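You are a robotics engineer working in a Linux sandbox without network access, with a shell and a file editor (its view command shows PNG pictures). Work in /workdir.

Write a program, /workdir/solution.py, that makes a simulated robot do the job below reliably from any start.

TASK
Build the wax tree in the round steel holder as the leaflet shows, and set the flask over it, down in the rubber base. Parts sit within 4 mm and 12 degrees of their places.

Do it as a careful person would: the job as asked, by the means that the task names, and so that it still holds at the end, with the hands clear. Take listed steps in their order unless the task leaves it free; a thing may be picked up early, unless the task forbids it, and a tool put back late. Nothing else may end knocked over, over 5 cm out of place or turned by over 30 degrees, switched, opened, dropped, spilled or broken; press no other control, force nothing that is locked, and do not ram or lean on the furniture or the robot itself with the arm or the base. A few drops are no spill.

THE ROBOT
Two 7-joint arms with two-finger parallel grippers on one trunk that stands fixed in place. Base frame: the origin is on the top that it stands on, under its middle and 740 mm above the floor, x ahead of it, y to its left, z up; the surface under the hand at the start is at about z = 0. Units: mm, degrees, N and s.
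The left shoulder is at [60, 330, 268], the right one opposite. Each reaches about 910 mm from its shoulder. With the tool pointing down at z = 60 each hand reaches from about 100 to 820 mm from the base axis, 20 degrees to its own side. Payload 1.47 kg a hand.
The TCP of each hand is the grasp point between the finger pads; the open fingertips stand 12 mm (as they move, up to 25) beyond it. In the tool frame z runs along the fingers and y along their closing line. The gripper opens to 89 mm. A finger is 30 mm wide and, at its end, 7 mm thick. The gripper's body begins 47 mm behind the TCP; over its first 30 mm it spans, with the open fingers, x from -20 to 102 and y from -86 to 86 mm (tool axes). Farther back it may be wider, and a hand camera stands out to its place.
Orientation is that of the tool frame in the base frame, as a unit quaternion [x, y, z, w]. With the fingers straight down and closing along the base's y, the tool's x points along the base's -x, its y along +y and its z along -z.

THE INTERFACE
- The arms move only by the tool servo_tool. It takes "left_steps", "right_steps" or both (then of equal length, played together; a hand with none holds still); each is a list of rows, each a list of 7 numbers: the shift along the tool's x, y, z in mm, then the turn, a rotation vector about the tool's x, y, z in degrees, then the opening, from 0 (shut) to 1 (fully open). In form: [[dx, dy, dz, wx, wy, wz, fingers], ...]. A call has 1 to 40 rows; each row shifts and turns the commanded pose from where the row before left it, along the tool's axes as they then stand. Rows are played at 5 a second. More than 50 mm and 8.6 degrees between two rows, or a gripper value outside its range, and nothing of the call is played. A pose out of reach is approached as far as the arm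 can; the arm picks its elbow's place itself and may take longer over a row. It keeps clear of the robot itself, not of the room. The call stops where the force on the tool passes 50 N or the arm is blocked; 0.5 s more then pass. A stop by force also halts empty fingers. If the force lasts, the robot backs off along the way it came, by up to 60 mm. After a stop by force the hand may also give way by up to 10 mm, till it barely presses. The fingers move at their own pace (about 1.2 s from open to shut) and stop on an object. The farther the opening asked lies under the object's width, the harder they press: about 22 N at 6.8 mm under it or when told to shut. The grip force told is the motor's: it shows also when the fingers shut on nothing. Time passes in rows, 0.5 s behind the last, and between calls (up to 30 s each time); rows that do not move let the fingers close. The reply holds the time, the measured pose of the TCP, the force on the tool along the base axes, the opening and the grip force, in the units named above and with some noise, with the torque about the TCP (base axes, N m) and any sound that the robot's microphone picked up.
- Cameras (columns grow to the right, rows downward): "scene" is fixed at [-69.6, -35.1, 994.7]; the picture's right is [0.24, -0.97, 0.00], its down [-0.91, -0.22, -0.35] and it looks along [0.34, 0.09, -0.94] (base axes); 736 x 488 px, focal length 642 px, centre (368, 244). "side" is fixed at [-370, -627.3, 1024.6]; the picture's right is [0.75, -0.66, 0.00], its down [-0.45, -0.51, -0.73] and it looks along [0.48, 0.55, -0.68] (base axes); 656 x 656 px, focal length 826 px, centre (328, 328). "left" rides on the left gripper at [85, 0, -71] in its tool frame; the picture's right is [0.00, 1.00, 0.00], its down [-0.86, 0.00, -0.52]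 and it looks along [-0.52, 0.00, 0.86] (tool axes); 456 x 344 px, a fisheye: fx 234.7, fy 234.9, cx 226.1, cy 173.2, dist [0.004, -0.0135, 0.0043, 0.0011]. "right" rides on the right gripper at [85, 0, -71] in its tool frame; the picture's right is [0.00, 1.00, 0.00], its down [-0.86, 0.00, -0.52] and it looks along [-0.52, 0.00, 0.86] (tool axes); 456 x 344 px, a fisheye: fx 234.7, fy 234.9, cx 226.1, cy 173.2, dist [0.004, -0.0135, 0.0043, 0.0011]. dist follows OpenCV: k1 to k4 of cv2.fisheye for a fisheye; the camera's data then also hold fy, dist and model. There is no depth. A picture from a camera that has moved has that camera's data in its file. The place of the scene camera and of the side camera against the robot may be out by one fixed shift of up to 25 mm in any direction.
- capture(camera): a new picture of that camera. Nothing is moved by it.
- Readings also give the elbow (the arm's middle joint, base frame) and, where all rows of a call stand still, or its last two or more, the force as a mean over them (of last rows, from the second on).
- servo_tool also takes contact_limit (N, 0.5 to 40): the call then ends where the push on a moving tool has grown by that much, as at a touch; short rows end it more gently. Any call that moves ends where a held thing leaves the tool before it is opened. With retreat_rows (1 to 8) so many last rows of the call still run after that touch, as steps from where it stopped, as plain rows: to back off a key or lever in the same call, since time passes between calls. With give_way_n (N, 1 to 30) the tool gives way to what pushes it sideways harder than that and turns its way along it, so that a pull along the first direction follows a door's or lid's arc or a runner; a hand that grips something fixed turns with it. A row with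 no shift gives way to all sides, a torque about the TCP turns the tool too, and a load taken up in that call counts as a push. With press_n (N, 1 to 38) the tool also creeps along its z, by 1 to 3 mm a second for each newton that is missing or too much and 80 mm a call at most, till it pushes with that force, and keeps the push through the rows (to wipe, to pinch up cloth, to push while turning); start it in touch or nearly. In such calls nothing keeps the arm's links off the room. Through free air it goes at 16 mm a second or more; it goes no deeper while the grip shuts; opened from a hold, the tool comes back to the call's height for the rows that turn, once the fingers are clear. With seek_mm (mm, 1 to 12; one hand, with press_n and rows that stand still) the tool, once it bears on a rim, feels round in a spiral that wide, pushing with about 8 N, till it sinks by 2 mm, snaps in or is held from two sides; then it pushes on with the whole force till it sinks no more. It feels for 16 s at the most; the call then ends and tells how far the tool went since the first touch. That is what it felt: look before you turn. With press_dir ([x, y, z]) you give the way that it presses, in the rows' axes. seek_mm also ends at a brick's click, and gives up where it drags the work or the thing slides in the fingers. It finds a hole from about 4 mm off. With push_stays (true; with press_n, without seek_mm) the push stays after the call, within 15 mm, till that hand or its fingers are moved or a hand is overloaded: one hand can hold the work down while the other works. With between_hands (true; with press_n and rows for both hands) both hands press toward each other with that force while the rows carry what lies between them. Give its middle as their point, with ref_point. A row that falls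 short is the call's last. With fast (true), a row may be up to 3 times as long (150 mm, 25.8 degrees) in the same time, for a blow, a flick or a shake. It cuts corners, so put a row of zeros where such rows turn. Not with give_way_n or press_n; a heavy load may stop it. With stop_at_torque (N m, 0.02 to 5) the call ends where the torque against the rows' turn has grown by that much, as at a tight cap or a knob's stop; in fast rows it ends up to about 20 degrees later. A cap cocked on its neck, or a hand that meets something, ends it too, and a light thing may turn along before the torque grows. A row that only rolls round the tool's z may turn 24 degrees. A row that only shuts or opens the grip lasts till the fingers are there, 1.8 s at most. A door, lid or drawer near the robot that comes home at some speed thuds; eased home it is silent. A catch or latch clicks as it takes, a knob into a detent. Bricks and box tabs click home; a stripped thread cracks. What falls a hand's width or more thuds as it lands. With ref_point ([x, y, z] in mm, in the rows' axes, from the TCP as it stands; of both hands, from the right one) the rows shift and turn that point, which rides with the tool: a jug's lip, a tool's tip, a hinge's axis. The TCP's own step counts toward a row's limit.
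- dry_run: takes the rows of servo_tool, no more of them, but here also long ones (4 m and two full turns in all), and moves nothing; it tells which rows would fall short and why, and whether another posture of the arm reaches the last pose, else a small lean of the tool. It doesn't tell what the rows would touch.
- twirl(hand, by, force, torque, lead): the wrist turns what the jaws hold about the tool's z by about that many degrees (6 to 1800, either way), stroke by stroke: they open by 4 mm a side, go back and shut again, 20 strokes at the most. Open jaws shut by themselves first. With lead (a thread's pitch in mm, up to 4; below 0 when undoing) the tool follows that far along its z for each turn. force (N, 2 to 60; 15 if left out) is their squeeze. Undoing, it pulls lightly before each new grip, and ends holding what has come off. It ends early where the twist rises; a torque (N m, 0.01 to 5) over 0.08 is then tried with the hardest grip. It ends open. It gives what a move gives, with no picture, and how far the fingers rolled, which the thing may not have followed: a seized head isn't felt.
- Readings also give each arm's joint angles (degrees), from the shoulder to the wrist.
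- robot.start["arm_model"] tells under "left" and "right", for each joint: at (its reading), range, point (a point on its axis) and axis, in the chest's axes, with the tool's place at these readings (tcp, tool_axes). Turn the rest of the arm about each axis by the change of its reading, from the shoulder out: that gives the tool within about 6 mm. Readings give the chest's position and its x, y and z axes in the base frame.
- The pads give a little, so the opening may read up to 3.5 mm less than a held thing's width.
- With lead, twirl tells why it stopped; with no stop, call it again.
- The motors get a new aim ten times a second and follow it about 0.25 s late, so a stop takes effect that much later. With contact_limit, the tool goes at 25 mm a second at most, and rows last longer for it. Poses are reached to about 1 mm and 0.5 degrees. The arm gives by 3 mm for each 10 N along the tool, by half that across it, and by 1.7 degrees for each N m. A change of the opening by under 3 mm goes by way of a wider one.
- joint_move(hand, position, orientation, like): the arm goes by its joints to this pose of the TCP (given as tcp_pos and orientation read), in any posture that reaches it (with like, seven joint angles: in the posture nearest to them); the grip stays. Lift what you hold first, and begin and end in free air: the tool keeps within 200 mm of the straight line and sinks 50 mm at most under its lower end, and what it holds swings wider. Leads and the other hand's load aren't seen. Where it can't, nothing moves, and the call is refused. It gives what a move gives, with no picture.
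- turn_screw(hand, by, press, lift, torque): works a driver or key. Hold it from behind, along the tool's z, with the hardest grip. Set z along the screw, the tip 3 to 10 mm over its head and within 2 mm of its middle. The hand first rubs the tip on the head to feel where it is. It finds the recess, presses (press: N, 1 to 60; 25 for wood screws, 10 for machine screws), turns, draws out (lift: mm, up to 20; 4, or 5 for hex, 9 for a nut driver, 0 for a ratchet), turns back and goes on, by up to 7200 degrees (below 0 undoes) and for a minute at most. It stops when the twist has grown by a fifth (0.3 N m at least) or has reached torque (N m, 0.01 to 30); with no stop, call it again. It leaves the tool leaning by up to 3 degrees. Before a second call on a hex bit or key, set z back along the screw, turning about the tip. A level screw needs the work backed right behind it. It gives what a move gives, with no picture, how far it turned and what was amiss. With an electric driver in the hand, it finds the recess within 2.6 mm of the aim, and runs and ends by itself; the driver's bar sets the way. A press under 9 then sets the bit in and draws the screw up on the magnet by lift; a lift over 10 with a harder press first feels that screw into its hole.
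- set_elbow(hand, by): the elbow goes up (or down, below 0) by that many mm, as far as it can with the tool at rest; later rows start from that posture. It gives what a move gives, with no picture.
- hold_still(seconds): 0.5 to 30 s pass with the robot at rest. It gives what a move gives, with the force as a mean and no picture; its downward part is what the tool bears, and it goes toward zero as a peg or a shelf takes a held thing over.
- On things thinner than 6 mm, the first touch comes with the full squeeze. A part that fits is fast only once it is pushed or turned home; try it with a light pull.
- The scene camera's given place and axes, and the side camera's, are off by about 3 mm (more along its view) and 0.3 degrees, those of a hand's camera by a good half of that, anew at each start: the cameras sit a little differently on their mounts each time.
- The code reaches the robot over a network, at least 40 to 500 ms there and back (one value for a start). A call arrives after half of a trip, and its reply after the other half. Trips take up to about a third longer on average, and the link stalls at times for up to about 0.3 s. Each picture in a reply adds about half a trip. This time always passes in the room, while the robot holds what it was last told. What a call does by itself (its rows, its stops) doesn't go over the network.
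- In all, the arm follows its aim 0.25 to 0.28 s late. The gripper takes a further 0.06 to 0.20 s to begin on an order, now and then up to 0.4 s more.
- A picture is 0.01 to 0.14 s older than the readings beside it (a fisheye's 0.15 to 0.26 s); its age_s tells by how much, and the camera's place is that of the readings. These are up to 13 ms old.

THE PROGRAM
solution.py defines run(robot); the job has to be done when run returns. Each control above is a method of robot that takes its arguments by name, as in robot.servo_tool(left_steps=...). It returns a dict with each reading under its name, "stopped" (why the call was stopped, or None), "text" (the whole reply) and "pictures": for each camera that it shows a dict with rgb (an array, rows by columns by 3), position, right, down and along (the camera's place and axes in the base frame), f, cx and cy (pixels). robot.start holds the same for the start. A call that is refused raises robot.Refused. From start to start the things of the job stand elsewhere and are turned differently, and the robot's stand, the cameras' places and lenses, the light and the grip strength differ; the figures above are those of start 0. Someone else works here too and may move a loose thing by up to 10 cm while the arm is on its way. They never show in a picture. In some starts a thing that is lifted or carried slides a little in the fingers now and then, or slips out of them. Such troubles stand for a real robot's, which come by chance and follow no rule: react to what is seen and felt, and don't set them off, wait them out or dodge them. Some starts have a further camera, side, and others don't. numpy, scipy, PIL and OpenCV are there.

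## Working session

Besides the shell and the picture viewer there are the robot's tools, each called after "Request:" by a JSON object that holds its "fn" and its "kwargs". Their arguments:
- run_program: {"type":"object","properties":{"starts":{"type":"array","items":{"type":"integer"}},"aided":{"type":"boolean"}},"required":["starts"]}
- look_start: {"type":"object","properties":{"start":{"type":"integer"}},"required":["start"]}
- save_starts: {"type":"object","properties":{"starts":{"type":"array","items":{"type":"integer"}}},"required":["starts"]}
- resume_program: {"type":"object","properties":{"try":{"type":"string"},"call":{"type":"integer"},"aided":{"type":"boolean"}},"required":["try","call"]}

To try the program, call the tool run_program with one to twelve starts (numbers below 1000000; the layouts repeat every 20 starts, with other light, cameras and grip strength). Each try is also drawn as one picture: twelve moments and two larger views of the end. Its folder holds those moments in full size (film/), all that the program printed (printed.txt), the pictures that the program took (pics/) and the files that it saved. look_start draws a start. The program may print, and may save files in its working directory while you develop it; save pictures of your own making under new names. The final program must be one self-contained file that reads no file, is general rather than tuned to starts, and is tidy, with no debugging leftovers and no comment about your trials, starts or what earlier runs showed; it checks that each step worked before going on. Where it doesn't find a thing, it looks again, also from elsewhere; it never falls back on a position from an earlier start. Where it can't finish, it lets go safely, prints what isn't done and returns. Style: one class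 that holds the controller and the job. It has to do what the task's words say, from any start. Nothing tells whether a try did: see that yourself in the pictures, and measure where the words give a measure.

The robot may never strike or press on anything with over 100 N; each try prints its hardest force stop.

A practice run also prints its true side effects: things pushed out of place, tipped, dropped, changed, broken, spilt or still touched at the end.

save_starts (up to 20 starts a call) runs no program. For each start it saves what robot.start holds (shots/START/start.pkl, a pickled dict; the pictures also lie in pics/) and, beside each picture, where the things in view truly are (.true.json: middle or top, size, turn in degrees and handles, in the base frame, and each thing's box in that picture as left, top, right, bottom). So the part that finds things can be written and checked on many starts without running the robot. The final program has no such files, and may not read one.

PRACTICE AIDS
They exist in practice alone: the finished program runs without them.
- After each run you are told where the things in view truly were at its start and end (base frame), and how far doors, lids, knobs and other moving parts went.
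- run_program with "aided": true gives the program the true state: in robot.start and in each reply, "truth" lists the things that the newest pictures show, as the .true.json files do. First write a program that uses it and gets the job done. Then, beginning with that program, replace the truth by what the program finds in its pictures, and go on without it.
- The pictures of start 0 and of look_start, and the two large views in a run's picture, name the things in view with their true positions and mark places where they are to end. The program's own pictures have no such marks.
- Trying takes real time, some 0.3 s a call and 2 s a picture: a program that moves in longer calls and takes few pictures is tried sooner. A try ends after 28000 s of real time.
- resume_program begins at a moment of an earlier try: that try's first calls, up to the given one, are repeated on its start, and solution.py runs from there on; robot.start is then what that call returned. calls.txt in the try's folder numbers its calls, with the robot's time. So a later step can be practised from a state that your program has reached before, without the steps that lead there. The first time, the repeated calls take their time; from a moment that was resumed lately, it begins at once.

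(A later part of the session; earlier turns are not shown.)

```bash
cd /workdir; wc -l src/*.py; cat mk.py; cat dev_head.py; cat sub.py; ls runs | tail -20
```

```text
  190 src/1_geometry.py
  136 src/2_shapes.py
   74 src/2b_holds.py
  284 src/3_vision.py
  227 src/4_motion.py
  164 src/5_stock.py
  145 src/6_look.py
  125 src/7_plan.py
  166 src/8_handle.py
   79 src/9_job.py
 1590 total
import sys,glob,base64,os
a=sys.argv[1:]
s=''.join(open(f).read() for f in sorted(glob.glob('/workdir/src/*.py')))
if a[:1]!=['final']:
    s+=open('/workdir/dev_head.py').read()
    for x in a:
        if x.endswith('.pkl'): s+='STATE=(%d,%r)\n'%(int(x[-8:-4]),base64.b64encode(open(x,'rb').read()))
        elif x.isdigit(): s+='UNTIL=%s\n'%x
        elif x.endswith('.py'): s+=open(x).read()
open('/workdir/solution.py','w').write(s);compile(s,'solution.py','exec');print(len(s.split('\n')),'lines')

import pickle,builtins,traceback,base64,time as _time,copy as _copy
np.set_printoptions(precision=1,suppress=True,linewidth=220)
_log=open('log.txt','w')
def log(*a): builtins.print(*a,file=_log,flush=True)
class Tap:
    """development only: logs every call and keeps the pictures with the truth"""
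    def __init__(s,r): s._r=r;s.Refused=r.Refused;s.start=r.start;s.n=0;s.t=0;s.truth=None;s.extra=None
    def __getattr__(s,name):
        def call(**kw):
            try: o=getattr(s._r,name)(**kw)
            except s.Refused as e: log('   !REFUSED',name,e);raise
            s.n+=1;s.t=o.get('time_s',s.t)
            if name=='capture':
                t=o.get('truth');s.truth=t['things'] if isinstance(t,dict) else t
                pickle.dump(dict(o,truth=s.truth,extra=s.extra() if s.extra else None),open('cap%04d.pkl'%s.n,'wb'))
                log('   #%d capture'%s.n,kw['camera'])
            elif name=='dry_run':
                if 'short' in o['text']: log('   !dry',o['text'][:300])
            elif name!='hold_still':
                h=kw.get('hand') or ('left' if 'left_steps' in kw else 'right')
                snd=[l for l in o['text'].split('\n') if 'sound' in l or 'heard' in l or 'short' in l]
                st=o['stopped'] or '';st='TOUCH' if 'as much as was asked' in st else st[:160]
                log('   #%d %.0fs %s %s'%(s.n,s.t,name[:5],h[0]),np.array(o[h+'_tcp_pos']),'F',np.array(o[h+'_wrist_force']),'w',o[h+'_gripper_width'],np.array(o[h+'_joint angles']).round().astype(int) if name[0]=='j' else 'L%s'%kw.get('contact_limit',''),st,snd or '')
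            return o
        return call
def _bare(t):
    return None if t is None else SimpleNamespace(**{**vars(t),'views':[]})
def _state(j):
    th=[_bare(t) for t in j.things];ix={id(t):k for k,t in enumerate(j.things)}
    return dict(things=th,tree={n:th[ix[id(t)]] for n,t in j.tree.items() if id(t) in ix},load={h:_bare(l) for h,l in j.load.items()},aim=j.aim,jaws=j.jaws,mount=j.mount,holder=j.holder,floor=j.floor,failed=j.failed,readings={k:v for k,v in j.readings.items() if k not in('pictures','truth')})
def _d(t): return '%s%s y%.0f t%.0f s%.2f%s'%(t.kind,middle_of(t).round(1),heading(t.T[:,0]),angle(t.T[:3,2],Z),t.score,'L'*t.leans)
def _hook(name,before=None,after=None):
    f=getattr(WaxTreeJob,name)
    def g(j,*a,**k):
        c=before(j,*a) if before else None
        r=f(j,*a,**k)
        if after: after(j,r,c,*a)
        return r
    setattr(WaxTreeJob,name,g)
_adv=WaxTreeJob.advance
def _advance(j,seat):
    pickle.dump(_state(j),open('state%04d.pkl'%j.robot.n,'wb'))
    try: return _adv(j,seat)
    except Setback as e: log('SETBACK #%d'%j.robot.n,seat.name,e);raise
WaxTreeJob.advance=_advance
_hook('fill',lambda j,s:log('== %s #%d %.0fs'%(s.name,j.robot.n,j.robot.t)))
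_hook('survey',None,lambda j,r,c:log('SURVEY missing',j.missing(),'\n  '+'\n  '.join(_d(t) for t in j.things)))
_hook('calibrate',lambda j,v:dict(j.mount),lambda j,r,c,v:log('CALIB',[(h,(inv(c[h])@j.mount[h])[:3,3].round(2),turn_vector((inv(c[h])@j.mount[h])[:3,:3]).round(2)) for h in HANDS],j.holder))
_hook('pick',lambda j,m:log('PICK #%d'%j.robot.n,m.hand,_d(m.thing),'tilt %.0f cost %.0f'%(angle((m.thing.T@inv(m.hold.grip))[:3,2],-Z),m.way.cost),'exact' if m.hold.exact else 'wall','aside' if m.goal.seat is None else ''),lambda j,r,c,m:log(' got w %.1f (%.1f)'%(j.load[m.hand].width,m.hold.width),_d(m.thing)))
def _g(j,r,c,h,v):
    l=j.load[h];log(' GAUGE #%d'%j.robot.n,len(v),l.kind,'moved %.2f agree %.2f'%(r,l.score),'dfoot',(l.T-c)[:3,3].round(1),'drot',turn_vector(l.T[:3,:3]@c[:3,:3].T).round(1))
_hook('gauge',lambda j,h,v:j.load[h].T,_g)
_hook('refit',lambda j,n,v:j.tree[n].T,lambda j,r,c,n,v:log(' REFIT #%d'%j.robot.n,n,(j.tree[n].T-c)[:2,3].round(1),'yaw %.1f -> %.1f'%(heading(c[:,0]),heading(j.tree[n].T[:,0])),'agree %.2f'%agreement([v],j.tree[n])))
_hook('insert',lambda j,h,s,R:log(' INSERT #%d'%j.robot.n,s.name,h,'yaw %.0f'%heading(R[:,0]),'lean %.0f'%angle(j.tool(h)[:3,2],-Z)))
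_hook('let_go',lambda j,h:log(' LETGO foot',j.foot(h),*[(s.name,(j.foot(h)-j.place_of(s)).round(1)) for s in [s for s in SEATS if s.name not in j.tree][:1] if not j.load[h].aside]))
_hook('square_up',lambda j,s:log(' TURN #%d'%j.robot.n,s.name,'%.1f'%j.yaw_error(s,j.tree[s.name].T)))
_hook('search',lambda j,*p:j.missing() and log('SEARCH #%d'%j.robot.n,j.missing(),*p),lambda j,r,c,*p:j.missing() and log(' still missing',j.missing()))
_hook('examine',lambda j,t:log('EXAMINE #%d'%j.robot.n,_d(t)),lambda j,r,c,t:log('  ->',[_d(u) for u in j.things if norm(middle_of(u)-middle_of(t))<30]))
def _ts(j,r,c,*a):
    now={id(t) for t in j.things};was={id(t) for t in c}
    if len(was)>2:
        for t in c:
            if id(t) not in now: log(' -lost #%d'%j.robot.n,_d(t))
        for t in j.things:
            if id(t) not in was: log(' +new #%d'%j.robot.n,_d(t))
_hook('take_stock',lambda j,*a:list(j.things),_ts)
STATE=None;UNTIL=None
def run(robot):
    r=Tap(robot)
    if STATE:
        n,st=STATE;st=pickle.loads(base64.b64decode(st));r.n=n
        r.start=dict(st['readings'],pictures={h:dict(right=X,down=Y,along=Z,position=0*X) for h in HANDS})
    j=WaxTreeJob(r);r.extra=lambda:_state(j)
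    if STATE:
        vars(j).update(st);j.furnish(j.holder);j.survey=lambda:None
    if UNTIL: del SEATS[UNTIL:]
    try: j.work()
    except Exception: log('CRASH',traceback.format_exc());builtins.print('CRASH')
    log('END %.0fs #%d'%(r.t,r.n),'cpu %.0f'%_time.process_time())
def sub(p,a,b):
    s=open('/workdir/src/'+p).read();assert s.count(a)==1,(p,s.count(a),a);open('/workdir/src/'+p,'w').write(s.replace(a,b))
009_start13
009_start14
009_start15
009_start16
009_start17
009_start18
009_start19
010_start0
010_start7
010_start9
011_start0
011_start1
011_start14
011_start17
012_start0
013_start0
014_start0
014_start1
014_start14
015_start14
```

```bash
cd /workdir; cat src/1_geometry.py src/2_shapes.py src/2b_holds.py
```

```text
"""Builds the wax tree in the steel holder and sets the flask over it.

Lengths are in mm, angles in degrees, poses are 4 x 4 matrices in the base frame.
"""
import contextlib
import itertools
from types import SimpleNamespace

import cv2
import numpy as np
from scipy.ndimage import gaussian_filter1d
from scipy.sparse.csgraph import dijkstra
from scipy.spatial import cKDTree
from scipy.spatial.transform import Rotation

# ---------------------------------------------------------------- geometry

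X, Y, Z = np.eye(3)
DOWN = np.diag([-1.0, 1, -1])
norm, inv = np.linalg.norm, np.linalg.inv


def axis_turn(i, j, degrees):
    a = np.radians(degrees)
    R = np.zeros(np.shape(a) + (3, 3))
    R[..., 3 - i - j, 3 - i - j] = 1
    R[..., i, i] = R[..., j, j] = np.cos(a)
    R[..., j, i], R[..., i, j] = np.sin(a), -np.sin(a)
    return R


def rx(degrees):
    return axis_turn(1, 2, degrees)


def ry(degrees):
    return axis_turn(2, 0, degrees)


def rz(degrees):
    return axis_turn(0, 1, degrees)


def turn(vector):
    return Rotation.from_rotvec(vector, degrees=True).as_matrix()


def turn_vector(R):
    return Rotation.from_matrix(R).as_rotvec(degrees=True)


def pose(R=np.eye(3), p=(0, 0, 0)):
    T = np.zeros(np.shape(R)[:-2] + (4, 4))
    T[..., :3, :3], T[..., :3, 3], T[..., 3, 3] = R, p, 1
    return T


def shifted(T, by):
    return pose(T[:3, :3], T[:3, 3] + by)


def apply(T, points):
    return np.asarray(points, float) @ T[:3, :3].T + T[:3, 3]


def wrap(degrees, period=360):
    return (degrees + period / 2) % period - period / 2


def heading(vector):
    return np.degrees(np.arctan2(vector[1], vector[0]))


def angle(a, b):
    return np.degrees(np.arccos(np.clip(a @ b / norm(a) / norm(b), -1, 1)))


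def alike(A, B, shift, spin):
    return norm(A[:3, 3] - B[:3, 3]) < shift and norm(turn_vector(A[:3, :3].T @ B[:3, :3])) < spin


def tool_axes(yaw, tilt=0):
    """Fingers down, the camera looking towards yaw; a tilt swings the fingers that way."""
    return rz(yaw) @ ry(-tilt) @ DOWN


# ---------------------------------------------------------------- the arms

HANDS = ("left", "right")
OTHER = {"left": "right", "right": "left"}
MIRROR = {"left": np.diag([1.0, -1, 1]), "right": np.eye(3)}
SHOULDER, UPPER_ARM = np.array([60, -330, 268.0]), np.array([52.5, 0, 293])
FOREARM, WRIST = np.array([-77.5, 0, 342.5]), np.array([-76, 0, 246.8])
FLANGE = np.diag([-1.0, -1, 1])
LOW = np.array([-175, -116, -175, -3, -175, -95, -175])
HIGH = np.array([175, 118, 175, 181, 175, 178, 175])
EASY, EASY_SPAN = np.array([0, 0, 0, 100, 0, 55, 0]), np.array([110, 85, 110, 68, 130, 95, 155])
# The camera of a parked arm sees from the side what the other arm holds up in the second posture.
PARKED, SHOWN = np.array([[0.0, -12, 2, 100, 33, 100, -15], [36, -4, 4, 95, 15, 62, 55]])
FOOTPRINTS = [(0, 0, 60), (60, 330, 70), (60, -330, 70)]
# Balls that cover the right arm: link, centre in the link's frame, radius. Link 6 is the hand.
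BALLS = np.array([
    (0, 0, 0, -235, 60), (0, 0, 0, -175, 52), (0, 0, 0, -115, 52), (0, 0, 0, -60, 52),
    (0, 0, 0, 0, 54), (1, 0, 95, 0, 48), (1, 0, 95, 55, 48), (1, 0, 80, 110, 48),
    (1, 0, 0, 130, 48), (1, 0, 0, 180, 48), (2, 26, 0, 240, 48), (2, 52, 0, 293, 48),
    (3, 0, -90, 0, 46), (3, -77, -90, 0, 46), (3, -77, -50, 77, 45), (3, -77, 0, 127, 45),
    (4, 0, 0, -165, 44), (4, 0, -30, -120, 40), (4, 0, -65, -70, 34), (4, 0, -75, 0, 36),
    (5, 0, 0, 0, 45), (5, -5, 45, 0, 42), (5, -76, 15, -15, 46), (5, -76, 0, 35, 44),
    (5, -76, 0, 80, 42), (6, -10, 0, -115, 52), (6, 0, 35, -65, 38), (6, 0, -35, -65, 38),
    (6, 0, 0, -5, 32), (6, 50, 0, -105, 18), (6, 88, 0, -76, 22)], float)
LINK, RADIUS = BALLS[:, 0].astype(int), BALLS[:, 4]


def forward(hand, q):
    """The tool poses and the centres of the covering balls for rows of joint angles."""
    q = np.atleast_2d(q)
    R, frames = np.eye(3), []
    for k, about in enumerate((rz, ry, rz, ry, rz, ry, rz)):
        R = R @ about(q[:, k])
        frames.append(R)
    frames[6] = R @ FLANGE
    shoulder = np.tile(SHOULDER, (len(q), 1))
    elbow = shoulder + frames[2] @ UPPER_ARM
    wrist = elbow + frames[3] @ FOREARM
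    tcp = wrist + frames[5] @ WRIST
    origins = np.array([shoulder, shoulder, shoulder, elbow, wrist, wrist, tcp])
    centres = np.einsum("bnij,bj->nbi", np.array(frames)[LINK], BALLS[:, 1:4])
    M = MIRROR[hand]
    return pose(M @ frames[6] @ M, tcp @ M), (centres + origins[LINK].swapaxes(0, 1)) @ M


def inverse(hand, T, spare=4):
    """All postures for a tool pose, in steps of the last joint, that keep off the joint limits."""
    M = MIRROR[hand]
    q7 = np.arange(-171.0, 172, 1.5)
    R6 = M @ T[:3, :3] @ M @ FLANGE @ rz(-q7)
    reach = M @ T[:3, 3] - R6 @ WRIST - SHOULDER
    a, b = norm(UPPER_ARM), norm(FOREARM)
    bend = ((reach ** 2).sum(1) - a * a - b * b) / (2 * a * b)
    ok = abs(bend) < 0.985
    q7, R6, reach = q7[ok], R6[ok], reach[ok]
    q4 = np.degrees(np.arccos(bend[ok])) + angle(UPPER_ARM, FOREARM)
    w4, w6 = ry(-q4) @ UPPER_ARM + FOREARM, np.einsum("nji,nj->ni", R6, reach)
    with np.errstate(invalid="ignore"):
        spread = np.arccos(w4[:, 2] / np.hypot(w6[:, 0], w6[:, 2]))
    found = []
    for wrist_side, shoulder_side in itertools.product((1, -1), repeat=2):
        q6 = wrap(np.degrees(wrist_side * spread - np.arctan2(w6[:, 0], w6[:, 2])))
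        q5 = wrap(heading(w4.T) - heading(np.einsum("nij,nj->in", ry(q6), w6)))
        R3 = R6 @ ry(-q6) @ rz(-q5) @ ry(-q4)
        q1 = heading(shoulder_side * R3[:, :2, 2].T)
        q2 = shoulder_side * np.degrees(np.arccos(np.clip(R3[:, 2, 2], -1, 1)))
        q3 = heading(shoulder_side * (R3[:, 2, :2] * [-1, 1]).T)
        found.append(np.stack([q1, q2, q3, q4, q5, q6, q7], 1))
    q = np.concatenate(found)
    return q[((q > LOW + spare) & (q < HIGH - spare)).all(1)]


def finger_reach(opening):
    """How far the fingertips stand beyond the TCP."""
    return np.interp(opening, [0, 8, 22, 44.6, 66.6, 89], [24.8, 25.4, 25.3, 23.6, 19.7, 12.2])


def hand_boxes(opening):
    """Boxes (lowest and highest corner, tool frame) that cover the hand; the first four are fingers."""
    h, t = opening / 2, finger_reach(opening)
    side = np.array([[(-15, h, t - 40), (15, h + 7, t)],
                     [(-8.5, h + 7, t - 40), (8.5, h + 13.5, t - 9.5)],
                     [(-14, h + 1, -50), (14, h + 20, t - 40)],
                     [(-9, h + 13, -88), (9, 56 + 0.7 * h, t - 55)]])
    mirrored = np.sort(side * [1, -1, 1], axis=1)
    body = np.array([[(-24, -52, -85), (29, 52, -46)], [(-38, -52, -165), (38, 52, -85)],
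                     [(-57, -19, -145), (-30, 19, -82)], [(29, -7, -130), (78, 7, -80)],
                     [(70, -13, -95), (107, 13, -58)]])
    return np.concatenate([side[:2], mirrored[:2], side[2:], mirrored[2:], body])


def corners(boxes):
    picks = np.array(list(itertools.product((0, 1), repeat=3)))
    return np.asarray(boxes, float)[..., picks, [0, 1, 2]]


def box_gaps(boxes, points):
    """For each box the distance to the nearest point, below 0 where one lies inside."""
    if not len(points):
        return np.full(len(boxes), 99.0)
    d = np.maximum(boxes[:, None, 0] - points, points - boxes[:, None, 1])
    return (norm(np.maximum(d, 0), axis=2) + np.minimum(d.max(2), 0)).min(1)


# ---------------------------------------------------------------- the things

def circle(r, z, x=0.0, n=24):
    a = np.linspace(0, 2 * np.pi, n, endpoint=False)
    return np.stack([x + r * np.cos(a), r * np.sin(a), np.full(n, z)], 1)


def lathe(profile, x=0.0, n=20):
    return np.concatenate([circle(r, z, x, n) for r, z in profile])


def turned_skin(profile, step, x=0.0):
    """Points on the surface that a profile of (radius, height) sweeps out."""
    rings = []
    for a, b in zip(profile, profile[1:]):
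        for r, z in np.linspace(a, b, int(norm(np.subtract(a, b)) / step) + 2):
            rings.append(circle(r, z, x, int(2 * np.pi * r / step) + 1))
    return np.concatenate(rings)


def box_skin(low, high, step):
    """Points on the top and the sides of a box."""
    axes = [np.linspace(a, b, int((b - a) / step) + 2) for a, b in zip(low, high)]
    P = np.stack(np.meshgrid(*axes), -1).reshape(-1, 3)
    return P[(P[:, :2] == low[:2]).any(1) | (P == high).any(1)]


def shape(colour, hulls, skin, middle, period=0, rims=()):
    """A model: convex pieces, surface points, the height of its middle, its turn symmetry."""
    ends = np.cumsum([0] + [len(piece) for piece in (*hulls, *rims)])
    pieces = [np.arange(a, b) for a, b in zip(ends, ends[1:])]
    points = np.concatenate([*hulls, *rims])
    return SimpleNamespace(
        colour=colour, points=points, hulls=pieces[:len(hulls)], rims=pieces[len(hulls):],
        skin=np.concatenate(skin), middle=middle * Z, period=period,
        size=norm(points - middle * Z, axis=1).max(), height=points[:, 2].max())


def trunk_shape(length):
    pin = [(2.7, 0), (3.5, 0.8), (3.5, length - 0.8), (2.7, length)]
    body = [(5.95, 7.8), (5.95, length - 7.8)]
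    skin = turned_skin(pin[:2] + body + pin[2:] + [(0, length)], 2.5)
    return shape("red", [lathe(pin), lathe(body)], [skin], length / 2)


def runner_shape():
    hub, socket = [(7.5, 0), (7.5, 18)], [(5.15, 0), (5.15, 10.6)]
    arm = lathe([(2.85, 5), (2.85, 26)], n=8)[:, ::-1] + 2.45 * Z
    hulls, skin = [lathe(hub)], [turned_skin(hub + [(4, 18)], 3)]
    for R in rz(72 * np.arange(5)):
        hulls += [lathe(socket, SOCKET_CIRCLE) @ R.T, arm @ R.T]
        skin += [turned_skin(socket + [(3, 10.6)], 3, SOCKET_CIRCLE) @ R.T,
                 box_skin((9, -2, 2.5), (23, 2, 5.3), 4) @ R.T]
    return shape("red", hulls, skin, 6, period=72)


def ring_shape(colour, centre, inner, outer, half_width):
    """A ring in the plane y = 0 on a stem; its measures are given from its top round to the stem."""
    at, cuts = [0, 15, 30, 45, 60, 90, 180], []
    for a in np.linspace(-180, 180, 25):
        r, w = np.interp(abs(a), at, outer), np.interp(abs(a), at, half_width)
        cut = [(0, s * y, z) for s in (1, -1)
               for y, z in ((w - 0.4, inner), (w, (inner + r) / 2), (w - 1.2, r))]
        cuts.append(cut @ ry(a).T + centre * Z)
    stem = [(1.3, 0), (2, 0.7), (2, centre - inner - 0.5)]
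    hulls = [np.concatenate(cuts[k:k + 2]) for k in range(24)] + [lathe(stem, n=10)]
    return shape(colour, hulls, cuts + [turned_skin(stem, 2.5)], centre, period=180)


def heart_shape():
    pin, collar = [(2.7, 0), (3.4, 0.7), (3.4, 8)], [(4.9, 7.8), (4.9, 9.3), (3.4, 15)]
    hulls = [lathe(pin), lathe(collar)]
    for side in (1, -1):
        lobe = np.vstack([circle(5.93, 0, 5.9 * side, 16)[:, [0, 2, 1]] + 30.1 * Z,
                          [(2.5, 0, 16), (-2.5, 0, 16)]])
        hulls.append(np.vstack([lobe + 2.9 * Y, lobe - 2.9 * Y]))
    skin = hulls[2:] + [turned_skin(pin + collar, 2.5), box_skin((-6, -2.9, 22), (6, 2.9, 33), 3)]
    return shape("purple", hulls, skin, 22, period=180)


def rack_shape(x, y):
    box = (-x, -y, 0), (x, y, 14.2)
    return shape("wood", [corners(box)], [box_skin(*box, 3.5)], 14, period=180)


def holder_shape():
    lug = (-11, -83.6, 0), (11, 83.6, 4.6)
    skin = [turned_skin([(63.8, 0), (63.8, 10.1), (58.5, 10.1), (57, 4), (0, 4)], 3),
            box_skin(*lug, 3.5)]
    skin += [turned_skin([(4.5, 7), (0, 7)], 3) + 74 * side * Y for side in (1, -1)]
    return shape("steel", [lathe([(63.8, 0), (63.8, 10.1)], n=72), corners(lug)], skin, 7, 180)


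def base_shape():
    profile = [(55.9, 0), (55.9, 19), (51, 19), (51, 5), (8, 5), (8, 16), (4, 16)]
    return shape("black", [lathe(profile[:2], n=72)], [turned_skin(profile, 4)], 10)


def flask_shape():
    wall = [(50, 0), (50, 130)]
    skin = [turned_skin(wall, 5), circle(48, 130, n=60)]
    return shape("grey", [lathe(wall, n=72)], skin, 65, rims=[circle(49, 130, n=72)])


SOCKET_CIRCLE = 29.0
SHAPES = {
    "holder": holder_shape(), "base": base_shape(), "flask": flask_shape(),
    "rack": rack_shape(39.2, 101), "block": rack_shape(24.5, 61),
    "short trunk": trunk_shape(27), "long trunk": trunk_shape(45),
    "runner": runner_shape(), "heart": heart_shape(),
    "signet": ring_shape("olive", 27, 9.55, [13.3, 13.9, 14.2, 13.5, 12.3, 11.6, 11.25],
                         [5.25, 5.1, 4.8, 4.1, 3.3, 2.5, 2.4]),
    "band": ring_shape("blue", 26.5, 9, [11.6] * 7, [4.4] * 7)}
COUNTS = {kind: 1 for kind in SHAPES} | {"signet": 5, "band": 5, "runner": 2}
ROUND = {"holder": (63.8, 10), "base": (55.9, 19), "flask": (49, 130)}
# The lean of each part's axis when it lies on its side.
LYING = {"signet": 85, "band": 90, "heart": 95, "short trunk": 90, "long trunk": 90}
# How far a fit may shift and turn a thing: at rest, in any attitude, in the tree, between the pads.
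FLAT, FREE = [4, 4, 0.01, 0.01, 0.01, 10], [3, 3, 3, 10, 10, 10]
SEATED, HELD = [1, 1, 0.01, 0.01, 0.01, 6], [2, 0.5, 2, 3, 6, 3]
# Where the small wooden block is screwed down, from the holder.
BLOCK_PLACE = np.array([55.2, 164.8, 0])


def new_thing(kind, T, fixed=False):
    return SimpleNamespace(kind=kind, T=T, fixed=fixed, score=0, leans=False, views=[])


def middle_of(thing):
    return apply(thing.T, SHAPES[thing.kind].middle)


def skin_of(thing):
    return apply(thing.T, SHAPES[thing.kind].skin)



# ---------------------------------------------------------------- grips and seats

def hold(frame, tilt, width, below, gap, cost=0, exact=True):
    """A way to grip a part. The frame lies at the point to be gripped, z up, y along the closing line.

    The fingers reach `below` under that point; tilted, they do so with one corner. The result's
    grip is the part's pose in the tool frame. An inexact hold only serves to move a part aside.
    """
    R, a = tool_axes(0, tilt), np.radians(abs(tilt))
    inset = below / (np.sin(a) + np.cos(a))
    contact = np.array([np.sign(tilt) * (15 - inset), 0, finger_reach(width) - inset])
    return SimpleNamespace(grip=inv(frame @ pose(R, -R @ contact)), contact=contact, width=width,
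                           opening=width + 2 * gap, cost=cost, exact=exact)


def upright_holds(tips, width, gap, yaw_step):
    return [hold(pose(rz(yaw), (tips + 6) * Z), tilt, width, 6, gap, 2 * abs(tilt))
            for yaw in range(0, 360, yaw_step) for tilt in (0, 22, -22, 38, -38)]


def lying_frames(height):
    for up, along in itertools.product((Y, -Y), (Z, -Z)):
        yield pose(np.array([along, np.cross(up, along), up]).T, height * Z)


def lying_holds(height, width, below):
    return [hold(frame, tilt, width, below, 3, 30 + abs(abs(tilt) - 45))
            for frame in lying_frames(height) for tilt in (0, 25, -25, 35, -35, 45, -45, 55, -55, 62, -62)]


def wall_holds(height, radius, width):
    """One finger's corner inside a lying ring, the other outside."""
    return [hold(frame @ pose(rz(way)) @ pose(p=side * radius * Y), tilt, width, 3.4, 2.6, 90, False)
            for frame in lying_frames(height) for way in (0, 40, -40) for side in (1, -1)
            for tilt in (45, -45)]


# The opening of an empty hand that hovers over its work: wide enough to look between the fingers.
LOOKING = 50
HOLDS = {
    "base": upright_holds(7, 16, 5, 30),
    "short trunk": upright_holds(10, 11.9, 4, 30) + lying_holds(14, 11.9, 4.5),
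    "long trunk": upright_holds(32, 11.9, 3, 18) + lying_holds(34, 11.9, 4.5),
    "runner": upright_holds(8.5, 15, 2.5, 18),
    "heart": upright_holds(27.4, 5.8, 3, 180) + lying_holds(30, 23.6, 2.6),
    "signet": upright_holds(31, 10.5, 2.5, 180) + lying_holds(27.3, 23.2, 3.4) + wall_holds(27, 10.6, 2.8),
    "band": upright_holds(24, 8.8, 3, 180) + lying_holds(26.5, 23.2, 3.4) + wall_holds(26.5, 10.3, 3.2),
    "flask": [hold(pose(rz(yaw)) @ pose(p=(0, 47.8 * side, 106)), 0, 4.4, 6, 4)
              for yaw in range(0, 360, 18) for side in (1, -1)]}


def new_seat(name, kind, on, height, depth, push, yaw=None, radius=0):
    """A part's place on another: its height there, how deep it goes in, how hard it may be pushed."""
    return SimpleNamespace(name=name, kind=kind, on=on, height=height, depth=depth, push=push,
                           yaw=yaw, radius=radius)


def ring_seats(kind, runner):
    return [new_seat(f"{kind} {k + 1}", kind, runner, 2.6, 8, 8, yaw, SOCKET_CIRCLE)
            for k, yaw in enumerate((36, -36, 108, -108, 180))]


SEATS = [new_seat("rubber base", "base", "holder", 4, 6, 25),
         new_seat("short trunk", "short trunk", "rubber base", 8.3, 7.7, 20),
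         new_seat("lower runner", "runner", "short trunk", 19.2, 7.8, 12, 180),
         *ring_seats("signet", "lower runner"),
         new_seat("long trunk", "long trunk", "lower runner", 10.2, 7.8, 14),
         new_seat("upper runner", "runner", "long trunk", 37.2, 7.8, 12, 180),
         *ring_seats("band", "upper runner"),
         new_seat("heart", "heart", "upper runner", 10.2, 7.8, 12, 90),
         new_seat("flask", "flask", "rubber base", 5, 14, 20)]
```

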